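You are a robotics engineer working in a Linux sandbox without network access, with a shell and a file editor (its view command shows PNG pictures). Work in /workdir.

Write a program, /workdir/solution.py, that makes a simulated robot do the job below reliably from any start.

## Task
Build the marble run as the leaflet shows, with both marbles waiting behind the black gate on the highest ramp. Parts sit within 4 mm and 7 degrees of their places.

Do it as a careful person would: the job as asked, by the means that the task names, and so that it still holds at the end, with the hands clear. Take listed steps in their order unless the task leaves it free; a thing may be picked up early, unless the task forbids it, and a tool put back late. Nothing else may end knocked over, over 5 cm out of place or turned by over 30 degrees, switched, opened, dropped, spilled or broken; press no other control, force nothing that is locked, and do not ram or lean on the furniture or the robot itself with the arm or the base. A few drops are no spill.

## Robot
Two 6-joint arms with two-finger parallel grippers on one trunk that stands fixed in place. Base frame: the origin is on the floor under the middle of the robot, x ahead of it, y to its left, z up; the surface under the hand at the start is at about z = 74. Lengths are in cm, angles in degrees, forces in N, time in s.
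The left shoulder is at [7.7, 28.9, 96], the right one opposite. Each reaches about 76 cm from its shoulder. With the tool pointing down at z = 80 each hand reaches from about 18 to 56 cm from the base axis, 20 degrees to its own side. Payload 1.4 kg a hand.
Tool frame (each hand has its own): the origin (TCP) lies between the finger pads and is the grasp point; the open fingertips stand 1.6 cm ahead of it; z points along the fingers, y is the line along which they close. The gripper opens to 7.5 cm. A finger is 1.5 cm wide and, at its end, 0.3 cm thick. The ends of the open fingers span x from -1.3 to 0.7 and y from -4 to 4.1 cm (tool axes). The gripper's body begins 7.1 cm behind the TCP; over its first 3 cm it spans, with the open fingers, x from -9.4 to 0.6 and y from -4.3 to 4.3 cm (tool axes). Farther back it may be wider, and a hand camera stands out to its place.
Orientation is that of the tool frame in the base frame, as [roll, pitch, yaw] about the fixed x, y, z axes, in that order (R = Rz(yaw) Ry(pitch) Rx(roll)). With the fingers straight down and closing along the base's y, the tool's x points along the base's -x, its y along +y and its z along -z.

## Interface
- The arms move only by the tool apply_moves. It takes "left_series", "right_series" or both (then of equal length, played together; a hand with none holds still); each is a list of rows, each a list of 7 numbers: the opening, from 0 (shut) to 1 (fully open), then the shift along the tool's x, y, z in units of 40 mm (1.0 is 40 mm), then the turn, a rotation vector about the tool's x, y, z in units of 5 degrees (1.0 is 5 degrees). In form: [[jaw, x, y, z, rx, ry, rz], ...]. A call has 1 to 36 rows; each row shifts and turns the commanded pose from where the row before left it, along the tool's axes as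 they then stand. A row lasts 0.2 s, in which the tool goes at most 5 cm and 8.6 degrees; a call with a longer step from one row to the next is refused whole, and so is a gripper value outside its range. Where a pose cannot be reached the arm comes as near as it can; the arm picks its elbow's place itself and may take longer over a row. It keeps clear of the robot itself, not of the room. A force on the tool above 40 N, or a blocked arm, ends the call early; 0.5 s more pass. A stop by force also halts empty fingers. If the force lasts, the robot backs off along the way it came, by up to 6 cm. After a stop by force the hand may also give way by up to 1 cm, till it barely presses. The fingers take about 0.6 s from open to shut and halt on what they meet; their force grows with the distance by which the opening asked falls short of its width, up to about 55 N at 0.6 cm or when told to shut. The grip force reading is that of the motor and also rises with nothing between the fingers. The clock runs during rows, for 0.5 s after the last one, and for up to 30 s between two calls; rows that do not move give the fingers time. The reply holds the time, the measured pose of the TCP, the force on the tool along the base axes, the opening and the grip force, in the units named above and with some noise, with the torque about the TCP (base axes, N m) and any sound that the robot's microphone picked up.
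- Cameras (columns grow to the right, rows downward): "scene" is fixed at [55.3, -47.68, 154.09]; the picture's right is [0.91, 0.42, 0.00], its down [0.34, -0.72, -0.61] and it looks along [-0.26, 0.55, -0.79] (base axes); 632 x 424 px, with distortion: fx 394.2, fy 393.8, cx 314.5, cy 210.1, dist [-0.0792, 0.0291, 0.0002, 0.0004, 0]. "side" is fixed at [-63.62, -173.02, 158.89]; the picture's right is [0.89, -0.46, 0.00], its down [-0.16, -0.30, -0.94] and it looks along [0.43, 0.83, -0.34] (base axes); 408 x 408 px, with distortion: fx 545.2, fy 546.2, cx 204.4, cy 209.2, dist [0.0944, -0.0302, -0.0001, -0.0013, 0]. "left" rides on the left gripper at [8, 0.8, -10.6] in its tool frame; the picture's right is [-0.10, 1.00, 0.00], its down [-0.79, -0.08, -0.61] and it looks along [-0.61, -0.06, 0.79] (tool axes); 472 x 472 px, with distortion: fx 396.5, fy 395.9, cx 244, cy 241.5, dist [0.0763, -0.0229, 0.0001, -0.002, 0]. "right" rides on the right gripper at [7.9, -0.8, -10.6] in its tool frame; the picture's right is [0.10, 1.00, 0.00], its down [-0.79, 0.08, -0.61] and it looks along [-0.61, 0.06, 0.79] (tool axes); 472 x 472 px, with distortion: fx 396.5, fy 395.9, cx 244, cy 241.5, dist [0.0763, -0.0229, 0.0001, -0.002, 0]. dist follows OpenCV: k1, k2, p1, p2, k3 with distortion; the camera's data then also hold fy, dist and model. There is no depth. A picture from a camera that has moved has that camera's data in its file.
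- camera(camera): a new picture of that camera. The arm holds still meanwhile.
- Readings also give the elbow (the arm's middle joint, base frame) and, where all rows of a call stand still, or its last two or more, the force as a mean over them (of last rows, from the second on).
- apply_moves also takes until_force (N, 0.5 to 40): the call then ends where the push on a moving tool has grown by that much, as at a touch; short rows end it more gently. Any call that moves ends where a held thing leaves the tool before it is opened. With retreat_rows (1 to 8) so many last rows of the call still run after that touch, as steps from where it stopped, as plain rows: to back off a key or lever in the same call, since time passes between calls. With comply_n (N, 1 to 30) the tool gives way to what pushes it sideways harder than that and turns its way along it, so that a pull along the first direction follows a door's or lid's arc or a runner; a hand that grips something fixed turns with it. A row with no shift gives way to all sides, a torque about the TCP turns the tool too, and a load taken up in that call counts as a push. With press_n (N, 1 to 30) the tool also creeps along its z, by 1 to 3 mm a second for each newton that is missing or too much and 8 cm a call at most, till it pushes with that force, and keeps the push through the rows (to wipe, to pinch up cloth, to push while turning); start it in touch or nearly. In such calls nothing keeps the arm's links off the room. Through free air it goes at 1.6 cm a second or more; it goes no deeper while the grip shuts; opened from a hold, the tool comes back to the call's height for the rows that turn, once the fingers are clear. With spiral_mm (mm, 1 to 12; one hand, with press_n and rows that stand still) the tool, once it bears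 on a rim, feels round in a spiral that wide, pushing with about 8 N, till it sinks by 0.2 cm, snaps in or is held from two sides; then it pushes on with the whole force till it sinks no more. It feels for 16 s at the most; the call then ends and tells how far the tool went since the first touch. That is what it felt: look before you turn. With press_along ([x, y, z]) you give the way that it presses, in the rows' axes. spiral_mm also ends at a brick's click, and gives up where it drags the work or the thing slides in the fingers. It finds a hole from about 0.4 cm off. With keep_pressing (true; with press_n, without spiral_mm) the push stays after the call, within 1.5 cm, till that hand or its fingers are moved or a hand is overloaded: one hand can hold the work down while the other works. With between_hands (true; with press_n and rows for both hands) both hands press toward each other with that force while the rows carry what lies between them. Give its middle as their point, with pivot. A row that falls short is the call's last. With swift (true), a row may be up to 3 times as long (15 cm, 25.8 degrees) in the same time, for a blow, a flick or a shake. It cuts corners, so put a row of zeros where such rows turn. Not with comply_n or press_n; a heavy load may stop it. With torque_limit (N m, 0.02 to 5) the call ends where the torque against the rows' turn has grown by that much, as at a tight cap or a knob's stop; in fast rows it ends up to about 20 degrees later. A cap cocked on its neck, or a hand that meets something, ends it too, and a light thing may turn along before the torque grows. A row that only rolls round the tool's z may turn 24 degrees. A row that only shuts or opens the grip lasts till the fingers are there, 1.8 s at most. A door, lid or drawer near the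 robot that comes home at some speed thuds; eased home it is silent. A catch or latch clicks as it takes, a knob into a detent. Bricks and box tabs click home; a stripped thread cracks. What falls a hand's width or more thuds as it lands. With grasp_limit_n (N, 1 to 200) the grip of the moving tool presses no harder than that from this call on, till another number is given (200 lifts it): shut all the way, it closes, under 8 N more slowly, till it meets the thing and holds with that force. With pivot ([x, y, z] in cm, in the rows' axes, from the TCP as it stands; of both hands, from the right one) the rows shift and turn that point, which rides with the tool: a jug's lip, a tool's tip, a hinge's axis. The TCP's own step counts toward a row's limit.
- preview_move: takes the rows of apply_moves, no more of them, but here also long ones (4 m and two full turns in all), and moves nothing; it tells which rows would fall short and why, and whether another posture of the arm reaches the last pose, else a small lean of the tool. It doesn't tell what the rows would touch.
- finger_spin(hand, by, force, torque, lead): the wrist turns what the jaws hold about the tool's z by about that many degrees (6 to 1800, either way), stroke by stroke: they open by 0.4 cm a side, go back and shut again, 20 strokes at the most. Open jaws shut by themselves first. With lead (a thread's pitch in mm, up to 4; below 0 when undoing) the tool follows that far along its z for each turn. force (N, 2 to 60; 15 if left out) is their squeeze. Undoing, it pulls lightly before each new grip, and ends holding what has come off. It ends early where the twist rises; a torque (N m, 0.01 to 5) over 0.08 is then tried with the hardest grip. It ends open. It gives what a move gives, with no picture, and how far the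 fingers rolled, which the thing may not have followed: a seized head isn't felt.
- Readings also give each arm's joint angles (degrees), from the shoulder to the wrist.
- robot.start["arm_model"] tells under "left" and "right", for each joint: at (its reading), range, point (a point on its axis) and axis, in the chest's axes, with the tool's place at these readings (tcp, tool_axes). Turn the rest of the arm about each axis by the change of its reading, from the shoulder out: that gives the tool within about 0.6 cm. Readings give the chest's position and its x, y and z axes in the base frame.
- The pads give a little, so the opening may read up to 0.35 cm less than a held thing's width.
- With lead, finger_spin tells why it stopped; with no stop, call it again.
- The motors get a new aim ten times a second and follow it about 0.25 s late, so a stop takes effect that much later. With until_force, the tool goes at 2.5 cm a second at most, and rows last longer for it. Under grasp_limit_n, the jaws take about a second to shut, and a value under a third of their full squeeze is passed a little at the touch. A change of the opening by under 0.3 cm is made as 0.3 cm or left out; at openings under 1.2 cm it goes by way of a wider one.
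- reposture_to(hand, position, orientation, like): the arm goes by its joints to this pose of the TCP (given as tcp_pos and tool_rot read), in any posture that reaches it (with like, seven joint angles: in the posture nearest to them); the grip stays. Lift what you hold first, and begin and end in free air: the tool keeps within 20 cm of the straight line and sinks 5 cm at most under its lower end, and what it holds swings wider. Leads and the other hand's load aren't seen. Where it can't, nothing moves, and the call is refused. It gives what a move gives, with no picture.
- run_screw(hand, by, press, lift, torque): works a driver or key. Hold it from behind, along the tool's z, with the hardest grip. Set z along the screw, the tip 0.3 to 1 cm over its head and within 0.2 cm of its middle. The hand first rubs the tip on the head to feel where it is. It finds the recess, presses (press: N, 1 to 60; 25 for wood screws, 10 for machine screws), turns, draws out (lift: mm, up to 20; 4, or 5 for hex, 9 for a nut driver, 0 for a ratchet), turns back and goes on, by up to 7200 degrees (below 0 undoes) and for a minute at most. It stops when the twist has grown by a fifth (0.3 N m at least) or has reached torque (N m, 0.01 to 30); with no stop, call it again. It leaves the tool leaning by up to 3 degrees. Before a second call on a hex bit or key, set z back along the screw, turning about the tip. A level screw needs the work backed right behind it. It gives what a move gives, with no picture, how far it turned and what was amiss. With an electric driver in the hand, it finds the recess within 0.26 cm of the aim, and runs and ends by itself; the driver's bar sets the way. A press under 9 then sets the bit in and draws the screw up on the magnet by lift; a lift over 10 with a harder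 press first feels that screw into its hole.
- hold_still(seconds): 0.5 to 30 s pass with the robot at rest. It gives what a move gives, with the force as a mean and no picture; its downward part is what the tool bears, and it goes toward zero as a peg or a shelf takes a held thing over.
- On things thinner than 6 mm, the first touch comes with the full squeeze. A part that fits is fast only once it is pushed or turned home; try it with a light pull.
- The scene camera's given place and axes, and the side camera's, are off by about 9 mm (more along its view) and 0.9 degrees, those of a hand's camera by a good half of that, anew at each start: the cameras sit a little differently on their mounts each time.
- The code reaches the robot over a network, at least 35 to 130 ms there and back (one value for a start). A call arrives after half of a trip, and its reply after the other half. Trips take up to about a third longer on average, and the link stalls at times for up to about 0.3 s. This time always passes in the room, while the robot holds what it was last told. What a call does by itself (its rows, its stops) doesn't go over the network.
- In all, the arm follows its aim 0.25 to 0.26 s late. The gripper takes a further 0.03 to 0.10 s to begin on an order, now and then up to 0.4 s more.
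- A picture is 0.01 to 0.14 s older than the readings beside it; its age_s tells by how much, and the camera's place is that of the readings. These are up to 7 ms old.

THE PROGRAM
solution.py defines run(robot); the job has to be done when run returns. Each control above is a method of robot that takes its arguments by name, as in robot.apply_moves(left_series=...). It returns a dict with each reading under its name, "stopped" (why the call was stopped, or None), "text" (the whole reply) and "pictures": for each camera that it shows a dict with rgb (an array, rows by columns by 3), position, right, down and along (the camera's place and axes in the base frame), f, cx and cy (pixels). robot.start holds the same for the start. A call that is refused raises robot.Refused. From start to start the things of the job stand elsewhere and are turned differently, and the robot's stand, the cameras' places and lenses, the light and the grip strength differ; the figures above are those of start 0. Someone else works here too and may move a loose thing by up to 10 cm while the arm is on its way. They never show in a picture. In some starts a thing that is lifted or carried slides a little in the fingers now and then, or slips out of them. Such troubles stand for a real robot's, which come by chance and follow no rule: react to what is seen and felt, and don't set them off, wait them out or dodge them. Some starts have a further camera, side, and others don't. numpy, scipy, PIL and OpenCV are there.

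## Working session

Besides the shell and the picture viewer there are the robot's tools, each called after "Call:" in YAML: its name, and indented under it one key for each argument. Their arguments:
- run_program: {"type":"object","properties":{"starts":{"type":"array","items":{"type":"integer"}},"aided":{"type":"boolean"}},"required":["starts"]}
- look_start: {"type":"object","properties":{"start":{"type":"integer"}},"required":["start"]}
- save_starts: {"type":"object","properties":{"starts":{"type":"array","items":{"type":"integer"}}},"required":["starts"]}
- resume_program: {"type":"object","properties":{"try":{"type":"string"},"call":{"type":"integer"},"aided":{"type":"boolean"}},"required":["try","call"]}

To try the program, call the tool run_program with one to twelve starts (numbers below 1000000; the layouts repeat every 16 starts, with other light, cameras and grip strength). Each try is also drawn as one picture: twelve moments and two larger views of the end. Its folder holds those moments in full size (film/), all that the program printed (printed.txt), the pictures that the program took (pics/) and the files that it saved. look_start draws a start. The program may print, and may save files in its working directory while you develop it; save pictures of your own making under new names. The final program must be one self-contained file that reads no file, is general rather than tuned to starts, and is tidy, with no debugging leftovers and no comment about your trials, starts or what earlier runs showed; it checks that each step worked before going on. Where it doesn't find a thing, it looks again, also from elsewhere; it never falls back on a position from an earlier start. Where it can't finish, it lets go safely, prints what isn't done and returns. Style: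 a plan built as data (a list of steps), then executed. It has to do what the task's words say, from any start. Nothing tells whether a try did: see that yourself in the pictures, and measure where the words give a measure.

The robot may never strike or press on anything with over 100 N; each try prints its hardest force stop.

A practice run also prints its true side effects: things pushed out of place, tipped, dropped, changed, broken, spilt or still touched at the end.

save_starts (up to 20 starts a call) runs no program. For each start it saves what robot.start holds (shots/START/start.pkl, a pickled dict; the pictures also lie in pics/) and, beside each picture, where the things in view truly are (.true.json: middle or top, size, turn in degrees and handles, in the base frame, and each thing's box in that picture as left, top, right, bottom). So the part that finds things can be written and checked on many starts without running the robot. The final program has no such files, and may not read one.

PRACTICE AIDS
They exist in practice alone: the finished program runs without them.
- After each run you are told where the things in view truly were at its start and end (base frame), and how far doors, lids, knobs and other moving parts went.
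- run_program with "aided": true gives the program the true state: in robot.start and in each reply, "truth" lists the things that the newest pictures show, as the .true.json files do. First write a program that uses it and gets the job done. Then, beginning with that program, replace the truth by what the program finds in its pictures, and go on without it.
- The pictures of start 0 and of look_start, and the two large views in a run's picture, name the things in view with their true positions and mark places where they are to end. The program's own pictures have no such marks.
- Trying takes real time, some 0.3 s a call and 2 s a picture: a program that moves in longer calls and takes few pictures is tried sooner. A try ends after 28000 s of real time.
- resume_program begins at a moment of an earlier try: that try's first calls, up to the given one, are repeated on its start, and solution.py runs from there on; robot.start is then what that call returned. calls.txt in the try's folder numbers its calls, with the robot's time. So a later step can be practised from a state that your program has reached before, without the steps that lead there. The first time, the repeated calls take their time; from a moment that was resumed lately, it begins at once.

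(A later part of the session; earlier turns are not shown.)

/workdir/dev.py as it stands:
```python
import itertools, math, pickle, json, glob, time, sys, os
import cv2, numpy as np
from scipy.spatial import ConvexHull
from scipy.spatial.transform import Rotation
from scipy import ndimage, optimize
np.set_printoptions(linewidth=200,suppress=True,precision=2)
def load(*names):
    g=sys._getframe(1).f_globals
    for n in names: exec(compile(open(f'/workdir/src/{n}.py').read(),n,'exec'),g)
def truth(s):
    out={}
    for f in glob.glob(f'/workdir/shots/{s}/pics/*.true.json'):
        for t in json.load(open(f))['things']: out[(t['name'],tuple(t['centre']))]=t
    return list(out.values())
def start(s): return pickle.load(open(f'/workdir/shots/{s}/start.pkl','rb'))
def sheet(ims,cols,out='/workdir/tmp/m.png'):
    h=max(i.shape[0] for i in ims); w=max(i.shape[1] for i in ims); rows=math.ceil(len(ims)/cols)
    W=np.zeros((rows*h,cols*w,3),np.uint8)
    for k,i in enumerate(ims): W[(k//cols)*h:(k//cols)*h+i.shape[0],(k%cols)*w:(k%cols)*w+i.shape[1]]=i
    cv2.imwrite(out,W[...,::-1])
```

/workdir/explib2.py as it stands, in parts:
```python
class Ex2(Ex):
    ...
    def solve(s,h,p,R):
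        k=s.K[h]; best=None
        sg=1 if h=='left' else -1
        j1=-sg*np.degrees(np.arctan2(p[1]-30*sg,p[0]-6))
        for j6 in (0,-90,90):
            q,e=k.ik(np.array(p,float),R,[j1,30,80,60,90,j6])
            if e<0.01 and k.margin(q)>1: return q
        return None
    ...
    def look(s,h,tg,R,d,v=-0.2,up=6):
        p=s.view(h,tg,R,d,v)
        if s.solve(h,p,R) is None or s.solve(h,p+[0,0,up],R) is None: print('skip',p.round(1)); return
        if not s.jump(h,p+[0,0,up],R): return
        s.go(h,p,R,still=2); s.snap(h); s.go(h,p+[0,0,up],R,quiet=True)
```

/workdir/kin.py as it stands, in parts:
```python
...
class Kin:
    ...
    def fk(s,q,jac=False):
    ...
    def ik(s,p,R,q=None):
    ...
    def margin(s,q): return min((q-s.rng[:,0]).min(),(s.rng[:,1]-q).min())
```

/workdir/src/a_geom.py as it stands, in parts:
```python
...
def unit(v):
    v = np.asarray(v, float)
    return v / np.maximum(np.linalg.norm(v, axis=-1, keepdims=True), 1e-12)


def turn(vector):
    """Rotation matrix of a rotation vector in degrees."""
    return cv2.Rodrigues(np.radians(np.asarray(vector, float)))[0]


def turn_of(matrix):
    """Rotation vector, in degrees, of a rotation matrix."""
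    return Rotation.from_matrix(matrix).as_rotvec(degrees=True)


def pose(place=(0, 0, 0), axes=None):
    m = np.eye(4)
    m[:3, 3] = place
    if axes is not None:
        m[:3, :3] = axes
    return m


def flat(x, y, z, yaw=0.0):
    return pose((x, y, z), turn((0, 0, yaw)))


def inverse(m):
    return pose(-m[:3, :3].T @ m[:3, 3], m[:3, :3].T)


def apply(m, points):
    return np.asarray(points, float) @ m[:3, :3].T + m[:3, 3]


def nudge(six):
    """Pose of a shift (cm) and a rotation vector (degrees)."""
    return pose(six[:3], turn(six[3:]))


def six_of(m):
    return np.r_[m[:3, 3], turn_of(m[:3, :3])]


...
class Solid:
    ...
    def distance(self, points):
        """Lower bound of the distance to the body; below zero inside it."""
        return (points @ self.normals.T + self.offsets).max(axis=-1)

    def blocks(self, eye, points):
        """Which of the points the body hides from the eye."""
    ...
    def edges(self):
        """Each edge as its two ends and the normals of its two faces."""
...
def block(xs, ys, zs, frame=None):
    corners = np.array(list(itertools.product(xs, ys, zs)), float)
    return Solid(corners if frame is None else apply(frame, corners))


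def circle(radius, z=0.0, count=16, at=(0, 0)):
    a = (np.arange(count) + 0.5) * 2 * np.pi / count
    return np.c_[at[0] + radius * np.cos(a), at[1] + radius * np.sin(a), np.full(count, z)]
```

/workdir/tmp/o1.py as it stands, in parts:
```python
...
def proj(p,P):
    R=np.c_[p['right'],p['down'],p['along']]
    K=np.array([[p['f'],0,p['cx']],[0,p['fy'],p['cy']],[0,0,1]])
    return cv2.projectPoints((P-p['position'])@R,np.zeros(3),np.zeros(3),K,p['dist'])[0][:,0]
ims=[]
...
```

View /workdir/tmp/m.png

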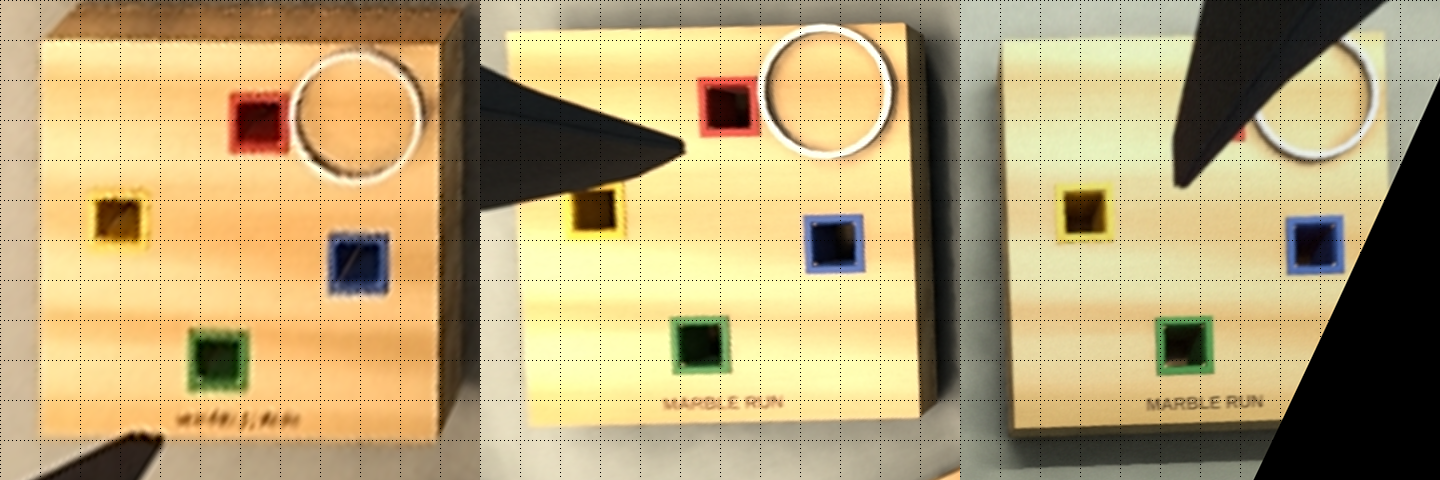

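```bash
cd /workdir; cat > src/b_vision.py <<'EOF'
# ---------------------------------------------------------------- vision

def ramp_up(x, low, high):
    return np.clip((x - low) / (high - low), 0, 1)


def tint_of(rgb, name):
    """How surely (0 to 1) white-balanced pixels have the named colour."""
    total = rgb.sum(axis=-1) + 12
    r, g, b = np.moveaxis(rgb, -1, 0) / total
    if name == 'red':
        return ramp_up(r - g, 0.13, 0.22) * ramp_up(r - g - 4.5 * (g - b), -0.08, 0.06)
    if name == 'orange':
        return (ramp_up(r - g - (g - b), 0.03, 0.10)
                * ramp_up(r - g - 5.5 * (g - b), 0.06, -0.06))
    if name == 'yellow':
        return ramp_up((g - b) - (r - g), 0.11, 0.18) * ramp_up(r - g, -0.04, 0.0)
    if name == 'green':
        return ramp_up(g - r, 0.05, 0.12) * ramp_up(g - b - 0.3 * (g - r), -0.01, 0.04)
    if name == 'teal':
        return (ramp_up(np.minimum(g, b) - r, 0.08, 0.16)
                * ramp_up(np.abs(g - b) - 0.3 * (g - r), 0.04, -0.01))
    if name == 'blue':
        return ramp_up(b - g, 0.07, 0.13) * ramp_up(b - g - 0.9 * (g - r), -0.03, 0.03)
    if name == 'wood':
        return ramp_up(r - b, 0.05, 0.10) * ramp_up((g - b) - (r - g), -0.10, -0.04)
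    if name == 'white':
        return ramp_up(r - b, 0.14, 0.07) * ramp_up(total, 150, 260)
    return ramp_up(total, 190, 110) * ramp_up(np.abs(r - b), 0.22, 0.12)      # black


class Picture:
    """A camera picture; eye is the camera's pose (right, down, along) in the room."""

    def __init__(self, data):
        rgb = np.asarray(data['rgb'], np.float32)
        self.size = np.array(rgb.shape[1::-1])
        self.rgb = cv2.GaussianBlur(rgb * self.balance(rgb), (0, 0), 0.6)
        self.focal = np.array([data['f'], data.get('fy', data['f'])])
        self.centre = np.array([data['cx'], data['cy']])
        self.dist = np.asarray(data.get('dist', np.zeros(5)), float)
        axes = Rotation.from_matrix(np.c_[data['right'], data['down'], data['along']])
        self.eye = pose(data['position'], axes.as_matrix())
        self.hiders = []

    @staticmethod
    def balance(rgb):
        """Gains that make the nearly grey things in the picture grey."""
        pixels = rgb[::4, ::4].reshape(-1, 3)
        gains = np.ones(3, np.float32)
        for spread in (0.25, 0.18):
            now = pixels * gains
            top = now.max(axis=1)
            grey = (top > 55) & (pixels.max(axis=1) < 245) & (np.ptp(now, axis=1) < spread * top)
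            if grey.sum() > 200:
                mean = np.median(pixels[grey] / pixels[grey].mean(axis=1, keepdims=True), axis=0)
                gains = np.clip(np.float32([1.0, 1.01, 0.97]) / mean, 0.88, 1.14)
        return gains

    def pixels(self, points):
        """Pixels of points given in the camera's frame."""
        xy = points[..., :2] / np.maximum(points[..., 2:], 0.5)
        x, y = xy[..., 0], xy[..., 1]
        k1, k2, p1, p2, _ = self.dist
        r2 = np.minimum(x * x + y * y, 1.3)
        grow = 1 + r2 * (k1 + k2 * r2)
        bent = np.stack([x * grow + 2 * p1 * x * y + p2 * (r2 + 2 * x * x),
                         y * grow + 2 * p2 * x * y + p1 * (r2 + 2 * y * y)], axis=-1)
        return bent * self.focal + self.centre

    def project(self, points):
        return self.pixels(apply(inverse(self.eye), points))

    def rays(self, pixels):
        """Directions in the room along which these pixels look."""
        matrix = np.array([[self.focal[0], 0, self.centre[0]],
                           [0, self.focal[1], self.centre[1]], [0, 0, 1]])
        xy = cv2.undistortPoints(np.asarray(pixels, float).reshape(-1, 1, 2), matrix, self.dist)
        return unit(np.c_[xy[:, 0], np.ones(len(xy))] @ self.eye[:3, :3].T)

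    def at_height(self, pixels, z):
        rays = self.rays(pixels)
        return self.eye[:3, 3] + rays * ((z - self.eye[2, 3]) / np.minimum(rays[:, 2:], -1e-3))

    def inside(self, pixels, border=2):
        return ((pixels >= border) & (pixels <= self.size - 1 - border)).all(axis=-1)

    def sample(self, pixels, image=None):
        grid = np.asarray(pixels, np.float32)
        rows = grid.reshape(len(grid), -1, 2)
        values = cv2.remap(self.rgb if image is None else image, rows, None, cv2.INTER_LINEAR,
                           borderMode=cv2.BORDER_REPLICATE)
        return values.reshape(grid.shape[:-1] + values.shape[2:])


class Shape:
    """A body made of solids, with sample points along its edges.

    Each sample has a place, a tangent, the normals of the two faces that meet there, a
    kind (outer edge, inner edge, or outline of a round face) and the body's colour there.
    """
    OUTER, INNER, ROUND = range(3)

    def __init__(self, solids=(), tint='', step=0.25):
        self.solids, self.step = [], step
        self.rows, self.kinds, self.tints = np.zeros((0, 4, 3)), np.zeros(0, int), np.zeros(0, 'U8')
        self.add(solids, tint)

    def add_samples(self, rows, kind, tint):
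        rows = np.asarray(rows, float).reshape(-1, 4, 3)
        self.rows = np.concatenate([self.rows, rows])
        self.kinds = np.r_[self.kinds, np.full(len(rows), kind)]
        self.tints = np.r_[self.tints, np.full(len(rows), tint, 'U8')]

    def along(self, a, b):
        count = max(1, round(np.linalg.norm(b - a) / self.step))
        return a + np.outer((np.arange(count) + 0.5) / count, b - a)

    def add(self, solids, tint):
        self.solids += solids
        quadrants = np.array([(-1, -1), (1, -1), (-1, 1), (1, 1)])
        for solid in solids:
            for a, b, n1, n2 in solid.edges():
                points = self.along(a, b)
                probes = points[:, None] + 0.02 * quadrants @ [n1, n2]
                filled = np.any([s.distance(probes) < 0 for s in self.solids], axis=0)
                for point, fill in zip(points, filled):
                    if fill.sum() == 1:
                        self.add_samples([point, unit(b - a), n1, n2], self.OUTER, tint)
                    elif fill.sum() == 3:
                        s1, s2 = quadrants[fill.argmin()]
                        self.add_samples([point, unit(b - a), s1 * n1, s2 * n2], self.INNER, tint)

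    def add_circle(self, radius, z, up, out, tint, at=(0, 0)):
        """The round edge between a face that looks up or down and one that looks out or in."""
        for point in circle(radius, z, round(2 * np.pi * radius / self.step), at):
            away = unit(point - (*at, z))
            self.add_samples([point, np.cross(EZ, away), up * EZ, out * away], self.OUTER, tint)

    def samples(self, eye):
        return self.rows, self.kinds, self.tints

    def hides(self, eye, points):
        hidden = np.zeros(len(points), bool)
        rays = unit(points - eye)
        for solid in self.solids:
            to = solid.middle - eye
            near = np.flatnonzero(to @ to - (rays @ to) ** 2 < solid.radius ** 2)
            if len(near):
                hidden[near] |= solid.blocks(eye, points[near])
        return hidden


class Outline:
    """The edges of a shape that a picture shows when the shape has a given pose to its camera."""

    def __init__(self, picture, shape, seen, hiders=()):
        self.picture = picture
        eye = inverse(seen)[:3, 3]
        rows, kinds, tints = shape.samples(eye)
        point, tangent, n1, n2 = np.moveaxis(rows, 1, 0)
        pixels = picture.pixels(apply(seen, point))
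        keep = picture.inside(pixels) & (apply(seen, point)[:, 2] > 2)
        self.whole = (~shape.hides(eye, point + 0.03 * (n1 + n2)))
        keep &= self.whole
        for other, other_seen in hiders:
            to_other = inverse(other_seen) @ seen
            keep[keep] = ~other.hides(apply(to_other, eye),
                                      apply(to_other, (point + 0.08 * (n1 + n2))[keep]))
        ray = unit(point - eye)
        across = np.cross(ray, tangent)
        keep &= np.linalg.norm(across, axis=1) > 0.2
        point, n1, n2, ray, across, tangent = (v[keep] for v in (point, n1, n2, ray, across, tangent))
        across = unit(across) * np.sign((across * (n1 + n2)).sum(axis=1, keepdims=True) + 1e-9)
        self.points, self.kinds, self.tints, self.pixels = point, kinds[keep], tints[keep], pixels[keep]
        run = unit(picture.pixels(apply(seen, point + 0.01 * tangent)) - self.pixels)
        out = picture.pixels(apply(seen, point + 0.01 * across)) - self.pixels
        normal = run[:, ::-1] * (1, -1)
        self.normals = normal * np.sign((normal * out).sum(axis=1, keepdims=True) + 1e-12)
        facing = np.maximum((ray * n1).sum(axis=1), (ray * n2).sum(axis=1))
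        self.rim = (facing > -0.02) & (self.kinds != Shape.INNER)
        # Of two faces that both show, the one that looks more upward is the brighter.
        up = (picture.eye @ seen)[2, :3]
        side = np.sign(((n1 - n2) * across).sum(axis=1)) * np.where(self.kinds == Shape.INNER, -1, 1)
        lift = (n1 - n2) @ up
        self.brighter = np.where(~self.rim & (np.abs(lift) > 0.6), side * np.sign(lift), 0)
        self.weights = np.where(self.kinds == Shape.INNER, 0.4, 1.0)

    def __len__(self):
        return len(self.points)

    def search(self, reach):
        """Find the steps in the picture up to reach pixels to either side of each sample."""
        self.reach = reach
        steps = np.arange(-reach - 3, reach + 4)
        line = self.pixels[:, None] + steps[:, None] * self.normals[:, None]
        run = 1.5 * self.normals[:, None, ::-1] * (1, -1)
        left, middle, right = (self.picture.sample(line + k * run) for k in (-1, 0, 1))
        colour = (left + middle + right) / 3
        slope = (colour[:, 2:] - colour[:, :-2]) / 2
        size = np.sqrt((slope ** 2).mean(axis=2))
        askew = np.sqrt((((right - left) / 3)[:, 3:-3] ** 2).mean(axis=2))
        before, here, after = size[:, 1:-3], size[:, 2:-2], size[:, 3:-1]
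        peak = (here > before) & (here >= after)
        self.offsets = steps[3:-3] + peak * 0.5 * (after - before) / (2 * here - before - after + 1e-6) 
        floor = 1.2 + 0.016 * colour[:, 3:-3].mean(axis=2)
        strength = peak * here ** 2 / (here ** 2 + floor ** 2 + 4 * askew ** 2)
        strength *= self.picture.inside(line[:, 3:-3], 1)
        rising = np.sign(slope[:, 2:-2].sum(axis=2))
        strength *= np.where(rising * self.brighter[:, None] < 0, 0.3, 1)
        for name in set(self.tints) - {''}:
            mine = self.tints == name
            tint = tint_of(colour[mine], name)
            within = np.maximum(tint[:, :-6], tint[:, 1:-5])
            beyond = tint[:, 6:]
            rim = self.rim[mine, None]
            if name == 'wood':
                fit = np.where(rim, within, np.minimum(within, beyond))
            else:
                fit = np.where(rim, within * (1 - 0.8 * beyond), np.minimum(within, beyond))
            strength[mine] *= 0.08 + 0.92 * fit
        self.strength = strength

    def shifts(self, seen):
        """How far each sample has moved across its edge, in pixels, at another pose."""
        moved = self.picture.pixels(apply(seen, self.points)) - self.pixels
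        return (moved * self.normals).sum(axis=1)


class Fit:
    """Poses of shapes fitted to the edges in pictures.

    views is a list of (picture, shape, hiders); seen(x) gives, for parameters x, each shape's
    pose in its camera's frame. The parameters start at zero and have the given spread.
    """

    def __init__(self, views, seen, spread, tries=1500):
        self.views, self.seen = views, seen
        self.spread = np.asarray(spread, float)
        self.x = np.zeros(len(self.spread))
        self.match, self.count, self.share, self.score = 0.0, 0, 0.0, 0.0
        self.cover = np.diag(self.spread ** 2)
        if self.trace(None):
            if tries:
                self.x = self.explore(tries)
            for reach in (5, 3):
                if self.trace(reach):
                    self.x = self.x + self.settle(np.zeros(len(self.x)), (1.5, 1.0, 0.8, 0.8, 0.8))
            if self.trace(3):
                self.judge()

    def trace(self, reach):
        now = self.seen(self.x)
        self.outlines = [Outline(picture, shape, seen, hiders)
                         for (picture, shape, hiders), seen in zip(self.views, now)]
        if sum(map(len, self.outlines)) < 8:
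            return False
        columns = []
        for step in np.diag(self.spread * 1e-3):
            moved = self.seen(self.x + step)
            columns.append(np.concatenate([o.shifts(m) for o, m in zip(self.outlines, moved)]))
        self.slopes = np.array(columns).T * 1e3              # pixels for each spread
        if reach is None:
            usual = np.percentile(np.linalg.norm(self.slopes, axis=1), 85)
            reach = int(np.clip(2.5 * usual, 4, 45))
        shown = [o for o in self.outlines if len(o)]
        for outline in shown:
            outline.search(reach)
        self.reach = reach
        self.offsets, self.strength, self.weights = (
            np.concatenate([getattr(o, name) for o in shown])
            for name in ('offsets', 'strength', 'weights'))
        return True

    def nearness(self, z, width):
        miss = self.offsets - (self.slopes @ z)[:, None]
        return self.strength * np.exp(-0.5 * (miss / width) ** 2)

    def settle(self, z, widths):
        """Least squares toward the nearest strong edges; z is in units of the spread."""
        start = self.x / self.spread
        for width in widths:
            near = self.nearness(z, width) ** 2
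            total = near.sum(axis=1) + 1e-9
            aim = (near * self.offsets).sum(axis=1) / total
            weight = self.weights * total / (total + 0.1) / (2 * width ** 2)
            self.firmness = (self.slopes.T * weight) @ self.slopes + np.eye(len(z))
            z = np.linalg.solve(self.firmness, self.slopes.T @ (weight * aim) - start)
        return z * self.spread

    def explore(self, tries):
        """The best of many random poses within the spread, each narrowed down."""
        random = np.random.default_rng(0)
        some = random.permutation(len(self.slopes))[:260]
        slopes, strength = self.slopes[some], self.strength[some] * self.weights[some, None]
        rows = np.arange(len(some))
        crowd = random.normal(size=(tries, len(self.x)))
        crowd[0] = 0
        widths = [w for w in (5.0, 3.0, 1.8, 1.1) if w <= max(self.reach / 5, 1.1)]
        for width in widths:
            bell = np.exp(-0.5 * (np.arange(-12, 13) / width) ** 2) - 1
            field = ndimage.grey_dilation(strength, structure=bell[None], mode='constant')
            field = np.pad(np.maximum(field, 0), ((0, 0), (1, 1)))
            field[:, 1:-1] -= 0.7 * field[:, 1:-1].mean(axis=1, keepdims=True)
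            firm = slopes.T @ slopes / len(some) / width ** 2 + 3 * np.eye(len(self.x))
            scatter = np.linalg.cholesky(np.linalg.inv(firm)).T * 0.5
            for _ in range(2):
                index = np.clip(np.rint(crowd @ slopes.T) + self.reach + 1, 0, field.shape[1] - 1)
                score = field[rows, index.astype(int)].mean(axis=1) - 0.003 * (crowd ** 2).sum(axis=1)
                best = self.distinct(crowd[np.argsort(-score)[:200]], slopes, width, 24)
                crowd = np.repeat(best, tries // 40, axis=0)
                crowd = np.r_[best, crowd + random.normal(size=crowd.shape) @ scatter]
        ends = [self.settle(z, (2.0, 1.5, 1.0, 1.0)) / self.spread for z in best[:10]]
        scores = [np.average(self.nearness(z, 0.9).max(axis=1), weights=self.weights)
                  - 0.003 * z @ z for z in ends]
        return ends[int(np.argmax(scores))] * self.spread

    @staticmethod
    def distinct(crowd, slopes, width, count):
        shifts = crowd @ slopes[:60].T
        free, chosen = np.ones(len(crowd), bool), []
        while free.any() and len(chosen) < count:
            chosen.append(free.argmax())
            free &= ((shifts - shifts[chosen[-1]]) ** 2).mean(axis=1) > (0.7 * width) ** 2
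        return crowd[chosen]

    def judge(self):
        near = self.nearness(np.zeros(len(self.x)), 1.0).max(axis=1)
        self.match, self.count = np.average(near, weights=self.weights), len(near)
        self.score = float(self.weights @ (near - 0.25))
        self.share = self.count / max(1, sum(o.whole.sum() for o in self.outlines))
        ends = np.cumsum([len(o) for o in self.outlines])
        self.hits = np.split(near, ends[:-1])
        self.settle(np.zeros(len(self.x)), (0.8,))
        self.cover = np.linalg.inv(self.firmness) * np.outer(self.spread, self.spread)
EOF
cat >> dev.py <<'EOF'
def draw(fit,k=2,crop=None,which=None,pad=25):
    pics=[]
    for p,_,_ in fit.views:
        if not any(p is q for q in pics): pics.append(p)
    out=[]
    for p in pics:
        im=cv2.resize(np.clip(p.rgb,0,255).astype(np.uint8),None,fx=k,fy=k,interpolation=cv2.INTER_CUBIC)
        allpx=[]
        for i,o in enumerate(fit.outlines):
            if o.picture is not p: continue
            hits=fit.hits[i] if hasattr(fit,'hits') and len(fit.hits[i])==len(o) else np.zeros(len(o))
            for u,h in zip(o.pixels,hits):
                c=(0,255,0) if h>0.4 else (255,0,255)
                x,y=np.rint((u+0.5)*k-0.5).astype(int); im[y:y+1+(k>2),x:x+1+(k>2)]=c
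            allpx+=list(o.pixels)
        if crop and allpx:
            a=np.maximum(np.min(allpx,0)-pad,0).astype(int)*k; b=(np.max(allpx,0)+pad).astype(int)*k
            im=im[a[1]:b[1],a[0]:b[0]]
        if p.size[0]==472: im=im[::-1,::-1]
        out.append(np.ascontiguousarray(im))
    return out
EOF
cat > tmp/b1.py <<'EOF'
import sys; sys.path.insert(0,'/workdir')
from dev import *
load('a_geom','b_vision')
SO={'blue':(6,-1),'green':(-1,-6),'yellow':(-6,1),'red':(1,6)}
def base():
    s=Shape([block((-10,10),(-10,10),(-3,0))],'wood',0.5)
    s.step=0.25
    for n,(x,y) in SO.items():
        t=Shape([block((x-1.5,x+1.5),(y-1.5,y+1.5),(-0.5,0.02))],n)
        k=t.rows[:,0,2]>0.01
        s.add_samples(t.rows[k],0,n)
    return s
B=base(); W=flat(41.3,-2.3,77,-94)
L=pickle.load(open('runs/007_start0/log.pkl','rb'))
out=[];ims=[]
for tag,c,r,rd in L:
    if c=='scene': continue
    p=Picture(r['pictures'][c]); t0=time.time()
    # drop finger pixels crudely
    E=inverse(p.eye)
    f=Fit([(p,B,[])],lambda x:[E@W@nudge(x)],[1.2,1.2,0.8,2.5,2.5,2.5],tries=3000)
    eye=W@inverse(f.seen(f.x)[0])
    out.append((c,p.eye,eye,rd,f.match,f.x))
    d=eye@inverse(p.eye)
    print(c,f'{f.match:.2f} {f.count} {time.time()-t0:.2f}s',(eye[:3,3]-p.eye[:3,3]),turn_of(d[:3,:3]),np.sqrt(np.diag(f.cover)))
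    ims+=draw(f,1)
pickle.dump(out,open('tmp/b1.pkl','wb'))
sheet(ims[::8],3)
EOF
python3 tmp/b1.py
```

```text
right 0.59 394 0.15s [-0.51  0.18  0.  ] [ 0.84 -2.85 -0.31] [0.01 0.02 0.03 0.12 0.14 0.09]
right 0.64 308 0.11s [0.03 0.   0.35] [-0.55 -3.28 -0.47] [0.02 0.01 0.02 0.12 0.1  0.07]
right 0.64 306 0.11s [-0.28 -0.07 -0.2 ] [-0.49 -3.31  0.11] [0.01 0.01 0.02 0.14 0.13 0.07]
right 0.59 305 0.11s [-0.46  0.22  0.04] [ 0.42 -3.1   0.17] [0.01 0.01 0.02 0.13 0.12 0.07]
right 0.56 314 0.11s [-0.33 -0.01  0.05] [-0.21 -3.21 -0.3 ] [0.01 0.01 0.03 0.16 0.14 0.1 ]
right 0.53 309 0.11s [-1.31 -0.   -0.39] [-0.44 -2.99  0.46] [0.01 0.01 0.02 0.15 0.15 0.07]
right 0.58 345 0.11s [-0.77  0.06 -0.08] [ 0.82 -2.67 -0.  ] [0.01 0.02 0.02 0.11 0.15 0.09]
right 0.56 344 0.11s [-1.19 -0.05 -0.32] [-0.35 -3.03  0.17] [0.01 0.01 0.01 0.11 0.13 0.06]
right 0.60 255 0.10s [-0.18  0.04 -0.21] [ 0.39 -3.6   0.03] [0.01 0.01 0.02 0.15 0.14 0.08]
right 0.56 331 0.12s [-0.73 -0.06 -0.38] [-0.75 -3.13 -0.09] [0.01 0.01 0.02 0.12 0.13 0.07]
right 0.60 306 0.10s [-0.21  0.22  0.43] [ 0.46 -3.12 -0.46] [0.02 0.01 0.02 0.14 0.13 0.09]
right 0.63 279 0.10s [-0.32  0.18  0.14] [ 0.73 -3.28 -0.04] [0.02 0.01 0.03 0.22 0.2  0.1 ]
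right 0.60 259 0.11s [-0.1   0.32  0.42] [ 0.3  -3.37 -0.24] [0.01 0.01 0.02 0.16 0.15 0.09]
right 0.59 371 0.11s [0.24 0.32 0.33] [-0.74 -3.21 -0.1 ] [0.01 0.01 0.02 0.12 0.08 0.07]
right 0.55 286 0.10s [-0.32  0.4   0.31] [ 0.53 -3.26  0.3 ] [0.02 0.01 0.02 0.17 0.16 0.09]
right 0.53 271 0.11s [-0.2   0.16  0.38] [ 0.32 -3.36 -0.48] [0.02 0.01 0.02 0.13 0.13 0.09]
right 0.64 266 0.11s [-0.39  0.47  0.37] [ 1.05 -3.27 -0.01] [0.01 0.01 0.02 0.16 0.16 0.07]
right 0.62 354 0.11s [-0.2  -0.03  0.02] [-0.42 -3.35 -0.2 ] [0.01 0.01 0.02 0.16 0.13 0.09]
right 0.51 404 0.13s [-0.34  0.02 -0.05] [ 0.46 -2.99 -0.37] [0.01 0.01 0.02 0.1  0.11 0.08]
right 0.62 304 0.11s [-0.38  0.24  0.36] [ 0.88 -3.24 -0.31] [0.02 0.01 0.03 0.22 0.19 0.1 ]
right 0.58 297 0.10s [-0.31  0.15 -0.02] [ 0.18 -3.47  0.22] [0.02 0.01 0.02 0.16 0.14 0.09]
right 0.57 338 0.11s [-0.29  0.07  0.11] [ 0.25 -3.1  -0.3 ] [0.01 0.01 0.02 0.13 0.11 0.07]
left 0.53 398 0.13s [-0.8  -1.05 -0.06] [-1.12 -3.25 -2.07] [0.01 0.03 0.03 0.11 0.18 0.1 ]
left 0.59 261 0.10s [-0.44 -0.6  -0.26] [-0.94 -4.7  -1.7 ] [0.01 0.02 0.03 0.2  0.21 0.1 ]
left 0.61 265 0.11s [-0.37 -0.96  0.55] [-1.34 -4.33 -1.75] [0.02 0.01 0.02 0.13 0.13 0.08]
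left 0.54 353 0.12s [-0.58 -1.06 -0.06] [-1.11 -3.39 -2.07] [0.01 0.02 0.02 0.1  0.12 0.08]
left 0.55 354 0.12s [-0.2  -0.59 -0.15] [-1.02 -5.06 -1.78] [0.01 0.01 0.02 0.13 0.11 0.07]
left 0.57 351 0.13s [-0.58 -0.93  0.1 ] [-1.13 -3.79 -1.86] [0.01 0.02 0.02 0.1  0.15 0.09]
left 0.53 319 0.12s [-0.01 -0.73  0.91] [-0.75 -5.18 -1.51] [0.03 0.01 0.03 0.16 0.13 0.11]
left 0.43 398 0.13s [-0.56 -0.58  0.24] [-2.22 -3.37 -2.43] [0.01 0.01 0.02 0.22 0.18 0.08]
left 0.54 359 0.12s [-0.35 -0.88 -0.02] [-1.07 -4.05 -1.77] [0.01 0.01 0.02 0.11 0.14 0.09]
left 0.56 237 0.10s [-0.44 -0.23 -0.06] [-0.36 -4.71 -1.82] [0.01 0.02 0.02 0.14 0.16 0.11]
left 0.62 239 0.11s [-0.97 -1.31  0.18] [-2.05 -3.34 -2.23] [0.01 0.01 0.03 0.25 0.25 0.1 ]
left 0.53 298 0.12s [-0.23 -0.79 -0.09] [-0.85 -3.94 -2.11] [0.01 0.01 0.02 0.12 0.13 0.07]
left 0.51 331 0.12s [-0.05 -0.8   0.88] [-0.56 -5.14 -1.52] [0.02 0.01 0.02 0.11 0.09 0.08]
left 0.61 304 0.10s [-0.25 -0.96  0.65] [-1.22 -4.75 -1.96] [0.02 0.01 0.02 0.15 0.12 0.09]
left 0.61 271 0.12s [-0.41 -0.63  0.02] [-0.8  -3.97 -1.87] [0.01 0.01 0.02 0.12 0.14 0.08]
left 0.54 330 0.13s [-0.47 -1.02  0.32] [-1.07 -4.83 -1.93] [0.01 0.01 0.02 0.14 0.11 0.08]
left 0.60 303 0.11s [-0.49 -0.6  -0.05] [-0.85 -4.09 -1.85] [0.01 0.02 0.03 0.15 0.17 0.08]
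left 0.61 270 0.11s [-0.57 -1.01  0.44] [-1.68 -3.79 -1.83] [0.01 0.01 0.02 0.16 0.16 0.08]
left 0.52 350 0.12s [-0.65 -1.14  0.85] [-1.06 -4.57 -1.81] [0.01 0.01 0.02 0.18 0.11 0.1 ]
left 0.54 320 0.11s [-0.36 -0.62 -0.26] [-1.29 -3.85 -1.99] [0.01 0.01 0.02 0.13 0.15 0.07]
left 0.65 318 0.11s [-0.7  -1.19  0.5 ] [-1.68 -3.46 -1.93] [0.01 0.01 0.02 0.22 0.19 0.07]
left 0.55 302 0.12s [-0.47 -1.09  0.51] [-1.37 -4.25 -2.09] [0.02 0.01 0.02 0.17 0.12 0.09]
```

```bash
cd /workdir; cat > tmp/e1.py <<'EOF'
import sys; sys.path.insert(0,'/workdir')
from dev import *
from kin import Kin
load('a_geom','b_vision')
d=start(0); out=pickle.load(open('tmp/b1.pkl','rb'))
def tool(rd,h): return pose(rd[h+'_tcp_pos'],Rotation.from_euler('xyz',rd[h+'_tool_rot'],degrees=True).as_matrix())
for h in ('right','left'):
    k=Kin(d['arm_model'][h],np.array(d['chest position']))
    D=[o for o in out if o[0]==h and o[4]>0.45]
    ms=np.array([six_of(inverse(tool(o[3],h))@o[1]) for o in D]); print('mount',ms.mean(0).round(3),ms.std(0))
    M=nudge(ms.mean(0))
    Q=[np.array(o[3][h+'_joint angles'])[Kin.J] for o in D]
    def grav(q):
        p,R,J,P=k.fk(q,True); A=J[3:].T
        masses=[(1,(P[1]+P[2])/2,1.0),(2,(P[2]+P[3])/2,1.0),(3,P[4],0.4),(4,P[5],0.4),(5,p+R@[-4,0,-9],0.7)]
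        return np.array([sum(m*9.81*A[j]@np.cross((c-P[j])/100,[0,0,-1]) for i,c,m in masses if i>=j) for j in range(6)])
    G=[grav(q) for q in Q]
    def res(x,mode):
        r=[]
        for o,q,g in zip(D,Q,G):
            dq=x[:6]+(x[12:18]*g if mode>=1 else 0)+(x[18:24]*np.tanh(g/0.03) if mode>=2 else 0)
            p0,R0=k.fk(q);p,R=k.fk(q+dq)
            E=pose(p,R)@inverse(pose(p0,R0))@o[1]@nudge(x[6:12])
            E=flat(41.3,-2.3,0)@flat(0,0,0,x[24])@flat(-41.3,2.3,0)@E
            # compare at TCP
            e=inverse(o[2]@inverse(M))@(E@inverse(M))
            r.append(np.r_[e[:3,3]/0.05,turn_of(e[:3,:3])/0.2])
        return np.r_[np.ravel(r),x[:6]/2,x[6:9]/0.4,x[9:12]/0.5,x[12:18]/1,x[18:24]/1,x[24]/0.3]
    for mode in (0,1,2):
        s=optimize.least_squares(res,np.zeros(25),args=(mode,))
        r=s.fun[:6*len(D)].reshape(-1,6)*[.05,.05,.05,.2,.2,.2]
        print(h,mode,'rms',r.std(0),'off',s.x[:6],'mount',s.x[6:12],'\n    flex',s.x[12:18],'play',s.x[18:24],s.x[24:])
    print(np.c_[np.array(G),r])
EOF
python3 tmp/e1.py
```

```text
mount [  7.91  -0.84 -10.69 -30.59 -27.76  80.99] [0.04 0.05 0.02 0.06 0.04 0.03]
right 0 rms [0.12 0.14 0.1  0.31 0.19 0.18] off [ 1.28 -1.17  2.14 -3.04  1.67  0.08] mount [-0.42 -0.02 -0.51 -0.35 -0.44 -0.19] 
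    flex [0. 0. 0. 0. 0. 0.] play [0. 0. 0. 0. 0. 0.] [-0.96]
right 1 rms [0.08 0.11 0.05 0.28 0.28 0.17] off [ 1.21 -3.16  3.29 -2.94  1.45 -0.03] mount [-0.42 -0.11 -0.28 -0.03 -0.46 -0.22] 
    flex [-0.    0.15 -0.18 -0.22  2.18  0.19] play [0. 0. 0. 0. 0. 0.] [-0.99]
right 2 rms [0.07 0.11 0.05 0.29 0.27 0.17] off [ 1.21 -2.5   2.76 -2.9   1.46 -0.03] mount [-0.42 -0.13 -0.27 -0.05 -0.47 -0.22] 
    flex [-0.    0.14 -0.22 -0.21  1.77  0.02] play [-0.   -0.62  0.69  0.03  0.06  0.54] [-0.99]
[[ 0.    7.45  5.28  0.41 -0.15  0.01  0.07 -0.11  0.06 -0.25 -0.41  0.08]
 [ 0.    8.51  5.11  0.36  0.22 -0.   -0.02  0.09  0.11  0.18  0.03 -0.28]
 [ 0.   10.63  5.11  0.17  0.18 -0.01 -0.11 -0.04 -0.01  0.24  0.44  0.09]
 [ 0.    9.82  5.15  0.31 -0.1   0.    0.03 -0.16 -0.02 -0.14 -0.01  0.3 ]
 [ 0.    9.14  5.31  0.41 -0.03  0.    0.01  0.17  0.02 -0.23 -0.19 -0.03]
 [ 0.   10.56  4.95  0.11  0.22 -0.   -0.09  0.09 -0.01  0.73 -0.07  0.32]
 [ 0.    8.71  5.17  0.3  -0.18  0.01 -0.06 -0.05  0.08  0.04  0.04  0.17]
 [ 0.   10.19  4.91  0.11  0.15 -0.    0.13  0.13 -0.    0.7   0.07  0.03]
 [ 0.   11.55  4.9  -0.04  0.11 -0.01 -0.14 -0.04 -0.07 -0.15  0.86 -0.18]
 [ 0.    9.31  5.1   0.34  0.14 -0.01  0.01  0.02 -0.03  0.14  0.05 -0.03]
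 [ 0.    7.46  5.32  0.62  0.01  0.    0.09 -0.02  0.    0.38 -0.23 -0.03]
 [ 0.   10.26  5.11  0.17 -0.09  0.   -0.1  -0.04 -0.01 -0.27  0.16 -0.14]
 [ 0.   10.77  5.18  0.24  0.04 -0.   -0.05 -0.08  0.05 -0.23  0.07 -0.19]
 [ 0.    9.93  4.91  0.04  0.21 -0.01  0.05  0.16 -0.   -0.02 -0.02 -0.26]
 [ 0.   10.64  5.15  0.22 -0.05  0.    0.06 -0.21  0.03 -0.22  0.17  0.26]
 [ 0.    9.01  5.22  0.59 -0.02  0.   -0.04  0.09 -0.05 -0.17 -0.29  0.02]
 [ 0.   10.08  5.1   0.21 -0.09  0.    0.12 -0.15  0.03 -0.35  0.05 -0.1 ]
 [ 0.    8.93  5.24  0.31  0.09 -0.   -0.    0.1  -0.    0.04 -0.03 -0.1 ]
 [ 0.    6.93  5.22  0.68 -0.03  0.    0.1   0.02 -0.04  0.06 -0.4   0.14]
 [ 0.    9.15  5.28  0.34 -0.16  0.01 -0.06  0.01  0.02 -0.22 -0.21 -0.19]
 [ 0.   10.04  5.05  0.15  0.02 -0.   -0.01 -0.09 -0.08 -0.21  0.17  0.14]
 [ 0.    9.14  5.19  0.42 -0.08  0.   -0.    0.11 -0.05 -0.12 -0.24 -0.02]]
mount [  8.     0.71 -10.62 -28.53 -31.3   91.72] [0.06 0.05 0.02 0.04 0.07 0.04]
left 0 rms [0.14 0.17 0.11 0.3  0.23 0.18] off [ 1.42 -1.35  2.26 -4.24  1.32 -2.13] mount [-0.23  0.43 -0.38 -0.45  0.35  0.43] 
    flex [0. 0. 0. 0. 0. 0.] play [0. 0. 0. 0. 0. 0.] [1.47]
left 1 rms [0.12 0.13 0.07 0.3  0.29 0.21] off [ 1.44 -2.89  3.78 -4.09  1.31 -2.14] mount [-0.19  0.38 -0.25 -0.36  0.32  0.49] 
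    flex [-0.    0.11 -0.22 -0.82  1.79  0.1 ] play [0. 0. 0. 0. 0. 0.] [1.55]
left 2 rms [0.12 0.13 0.07 0.3  0.29 0.22] off [ 1.44 -2.3   3.22 -3.51  1.31 -2.15] mount [-0.19  0.38 -0.25 -0.36  0.32  0.49] 
    flex [ 0.    0.11 -0.27 -0.77  1.82  0.01] play [-0.   -0.57  0.8  -0.58 -0.01  0.45] [1.55]
[[ 0.    9.46  5.24  0.29 -0.13 -0.   -0.32  0.16 -0.1   0.08  0.27 -0.24]
 [ 0.   11.11  5.11  0.26  0.1  -0.   -0.14 -0.09  0.02 -0.41  0.44  0.28]
 [ 0.   10.67  5.3   0.42  0.03  0.   -0.08  0.03 -0.03 -0.1  -0.14  0.1 ]
 [ 0.    9.4   5.15  0.37 -0.19  0.01 -0.02  0.15 -0.05  0.25 -0.08 -0.4 ]
 [ 0.   10.4   5.1   0.2   0.15 -0.01  0.07 -0.1   0.03 -0.16  0.53  0.14]
 [ 0.    7.63  5.48  0.64 -0.1  -0.   -0.12  0.18  0.05  0.12 -0.43 -0.44]
 [ 0.   11.12  5.19  0.28  0.25 -0.    0.04  0.01  0.15  0.19  0.38  0.07]
 [ 0.    8.73  5.26  0.45 -0.12  0.    0.07 -0.13 -0.08  0.28 -0.17 -0.12]
 [ 0.   10.03  5.24  0.46  0.04 -0.    0.17 -0.24  0.06 -0.45  0.23  0.  ]
 [ 0.   11.61  5.03  0.1  -0.2   0.    0.11  0.28 -0.07  0.71 -0.11  0.14]
 [ 0.   11.07  5.19  0.25 -0.05  0.   -0.06 -0.17 -0.08  0.17 -0.04 -0.1 ]
 [ 0.   10.04  5.17  0.38  0.22 -0.    0.08 -0.13  0.14 -0.13 -0.1   0.1 ]
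 [ 0.   10.11  5.24  0.3   0.14 -0.    0.09  0.09  0.06 -0.14  0.1  -0.1 ]
 [ 0.   10.4   5.28  0.37 -0.05 -0.    0.03 -0.08  0.04 -0.28  0.08  0.05]
 [ 0.    8.87  5.25  0.52  0.01  0.    0.12  0.09 -0.02  0.09 -0.18 -0.28]
 [ 0.    9.89  5.26  0.32  0.02 -0.    0.   -0.02  0.03 -0.32  0.03  0.15]
 [ 0.   11.25  5.2   0.25 -0.1   0.   -0.16  0.05 -0.05  0.25 -0.15  0.28]
 [ 0.    8.48  5.36  0.59 -0.02  0.01  0.18 -0.02  0.07 -0.17 -0.44 -0.21]
 [ 0.   11.08  5.01  0.06 -0.04  0.    0.02 -0.12 -0.08 -0.47  0.48  0.28]
 [ 0.   11.15  5.05  0.15 -0.15  0.   -0.07  0.07 -0.04  0.33 -0.34  0.32]
 [ 0.   10.44  5.15  0.25 -0.02  0.   -0.01 -0.01 -0.03  0.26 -0.31 -0.05]]
```

```bash
cd /workdir
cat > src/head.py <<'EOF'
import itertools
import math

import cv2
import numpy as np
from scipy import ndimage
from scipy.spatial import ConvexHull
from scipy.spatial.transform import Rotation
EOF
cat > tmp/arm0.py <<'EOF'
import pickle,time
JOINTS=[0,1,3,4,5,6]
DOWN=np.diag([-1.,1,-1])
class Arm:
    def __init__(s,robot,name,off,flex):
        s.robot,s.name=robot,name; d=robot.start
        s.k=Kin(d['arm_model'][name],np.array(d['chest position']))
        s.off=np.array(off,float); s.flex=np.array(flex,float); s.jaw=1.0
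        s.band=np.array([[-.47,-2,-.9,-.8,-.75,-.8],[.47,1.3,.8,.8,.75,.8]])
        s.read(d); s.aim=s.q.copy(); s.cmd=pose(*s.k.fk(s.q)); s.rec=[]
    def read(s,r):
        s.r=r; q=np.array(r[s.name+'_joint angles'])[JOINTS]
        p,R,J,_=s.k.fk(q,True); J=J[:3]*np.pi/180
        e=np.array(r[s.name+'_tcp_pos'])-p
        s.q=q+J.T@np.linalg.solve(J@J.T+0.1*np.eye(3),e)
    def grav(s,q):
        p,R,J,P=s.k.fk(q,True); A=J[3:].T
        masses=[(1,(P[1]+P[2])/2,1.0),(2,(P[2]+P[3])/2,1.0),(3,P[4],0.4),(4,P[5],0.4),(5,p+R@[-4,0,-9],0.7)]
        return np.array([sum(m*9.81*A[j]@np.cross((c-P[j])/100,[0,0,-1]) for i,c,m in masses if i>=j) for j in range(6)])
    def tool(s,q=None):
        q=s.q if q is None else q
        return pose(*s.k.fk(q+s.off+s.flex*s.grav(q)))
    def solve(s,T,seed=None):
        sg=1 if s.name=='left' else -1
        j1=-sg*np.degrees(np.arctan2(T[1,3]-30*sg,T[0,3]-6))
        for q0 in ([seed] if seed is not None else [[j1,30,80,60,90,j6] for j6 in (0,-90,90)]):
            q,e=s.k.ik(T[:3,3],T[:3,:3],q0)
            q=q-s.off-s.flex*s.grav(q)
            if e<0.01 and s.k.margin(q)>2: return q
        return None
    def sync(s):
        T=pose(*s.k.fk(s.q))
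        s.aim=s.q.copy(); s.cmd=T
        s.read(s.robot.reposture_to(hand=s.name,position=T[:3,3].tolist(),orientation=Rotation.from_matrix(T[:3,:3]).as_euler('xyz',degrees=True).tolist(),like=np.insert(s.q,2,0).tolist()))
    def play(s,aims,still=1,**kw):
        rows=[]
        for a in aims:
            n=1
            while True:
                Ts=[s.cmd]+[pose(*s.k.fk(s.aim+(a-s.aim)*(i+1)/n)) for i in range(n)]
                ds=[six_of(inverse(A)@B) for A,B in zip(Ts,Ts[1:])]
                if max(np.linalg.norm(d[:3]) for d in ds)<4 and max(np.linalg.norm(d[3:]) for d in ds)<8: break
                n+=1
            rows+=[[s.jaw,*(d[:3]/4).tolist(),*(d[3:]/5).tolist()] for d in ds]
            s.cmd=Ts[-1]; s.aim=a.copy()
        rows+=[[s.jaw,0,0,0,0,0,0]]*still
        while rows:
            r=s.robot.apply_moves(**{s.name+'_series':rows[:36]},**kw); rows=rows[36:]; s.read(r)
            ex=[l for l in r['text'].split('\n') if not any(l.startswith(k) for k in ('t:','left_','right_','chest','left joints','right joints'))]
            if ex or r['stopped']: print('  !',r['stopped'],ex)
        s.rec.append((s.aim.copy(),s.q.copy(),r['t']))
    def follow(s,qs,still=1,**kw):
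        at=s.q.copy(); aim=s.aim.copy(); aims=[]; run=np.zeros(6)
        for q in qs:
            d=q-at; mv=np.abs(d)>0.04
            aim=np.where(mv,q+np.where(d>0,s.band[1],s.band[0]),aim); at=np.where(mv,q,at)
            run=np.where(mv,np.where(run*d>0,run+d,d),run)
            aims.append(aim)
        s.play(aims,still,**kw)
        for j in range(6):
            if abs(run[j])>1.0: i=int(run[j]>0); s.band[i,j]+=0.4*(np.clip(s.aim[j]-s.q[j],-3.5,3.5)-s.band[i,j])
    def line(s,T,step=2.0,still=1,**kw):
        A=s.tool(); d=T[:3,3]-A[:3,3]; w=turn_of(T[:3,:3]@A[:3,:3].T)
        n=int(max(1,np.ceil(np.linalg.norm(d)/step),np.ceil(np.linalg.norm(w)/(3*step))))
        qs=[];q=s.q
        for i in range(1,n+1):
            q=s.solve(pose(A[:3,3]+d*i/n,turn(w*i/n)@A[:3,:3]),q)
            if q is None: print('no line',T[:3,3]); return False
            qs.append(q)
        s.follow(qs,still,**kw); return True
    def swing(s,T):
        q=s.solve(T)
        if q is None: print('no ik',T[:3,3]); return False
        s.follow([q]); return True
    def err(s,T):
        A=s.tool(); return np.r_[A[:3,3]-T[:3,3],turn_of(A[:3,:3]@T[:3,:3].T)].round(2)
    def grip(s,j,**kw):
        s.jaw=j; s.play([],still=4,**kw); return s.r[s.name+'_grip_width']
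LOG=[]
def snap(robot,arms,c,tag=''):
    r=robot.camera(camera=c); LOG.append((tag,c,r['pictures'][c],{a.name:(a.q.copy(),a.aim.copy(),a.tool(),a.r[a.name+'_grip_width']) for a in arms},r.get('truth')))
    return r
def hand(x,y,z,yaw=0,pitch=0,roll=0): return pose((x,y,z),turn((0,0,yaw))@turn((0,-pitch,0))@turn((roll,0,0))@DOWN)
EOF
cat src/head.py kin.py src/a_geom.py tmp/arm0.py > solution.py; cat >> solution.py <<'EOF'
def run(robot):
    np.set_printoptions(linewidth=200,suppress=True,precision=2)
    R=Arm(robot,'right',[1.21,-3.16,3.29,-2.94,1.45,-0.03],[0,0.15,-0.18,-0.22,2.18,0.19])
    L=Arm(robot,'left',[1.44,-2.89,3.78,-4.09,1.31,-2.14],[0,0.11,-0.22,-0.82,1.79,0.1])
    A=[L,R]; L.sync(); R.sync()
    # fingers over the base
    L.swing(hand(25,30,98))
    for a,yaw in ((R,30),(L,-30)):
        a.line(hand(36,-3,96,yaw)); a.line(hand(41,-3,83,yaw))
        for j in (1,.8,.6,.4,.2,0):
            print(a.name,j,a.grip(j)); snap(robot,A,a.name,'finger')
        a.grip(1)
        rng=np.random.default_rng(1)
        for i in range(6):
            T=hand(41+rng.uniform(-2,2),-3+rng.uniform(-2,2),84+rng.uniform(-2,2),yaw+rng.uniform(-5,5))
            for k in range(4):
                a.line(T); print(a.name,i,k,a.err(T),a.aim-a.q)
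        a.line(hand(36,-3,96,yaw))
        if a is R: R.line(hand(25,-25,99))
    # pick a ramp
    L.line(hand(36.1,26.6,92,-71)); L.grip(0.7); snap(robot,A,'left','ramp')
    T=hand(36.1,26.6,83,-71); L.line(T); L.line(T); snap(robot,A,'left','ramp')
    T=hand(36.1,26.6,79.8,-71); L.line(T,step=1); print(L.err(T)); snap(robot,A,'left','ramp')
    print('grip',L.grip(0),L.r['left_grasp_force']); snap(robot,A,'left','held')
    L.line(hand(36.1,26.6,84,-71),step=0.5); L.line(hand(36.1,26.6,94,-71)); snap(robot,A,'left','held')
    # show the underside and the gripper to the right camera
    R.swing(hand(30,-8,93,80,45))
    for T in (hand(32,16,96,0,0),hand(32,18,96,-90,0),hand(32,18,96,70,0),hand(32,17,98,-60,40),hand(32,15,99,-70,75),hand(32,15,99,-45,70)):
        if L.swing(T): snap(robot,A,'right','show'); snap(robot,A,'scene','show'); snap(robot,A,'left','held')
    pickle.dump(LOG,open('log.pkl','wb')); pickle.dump((L.rec,R.rec),open('rec.pkl','wb'))
EOF
```

```text
(no output)
```

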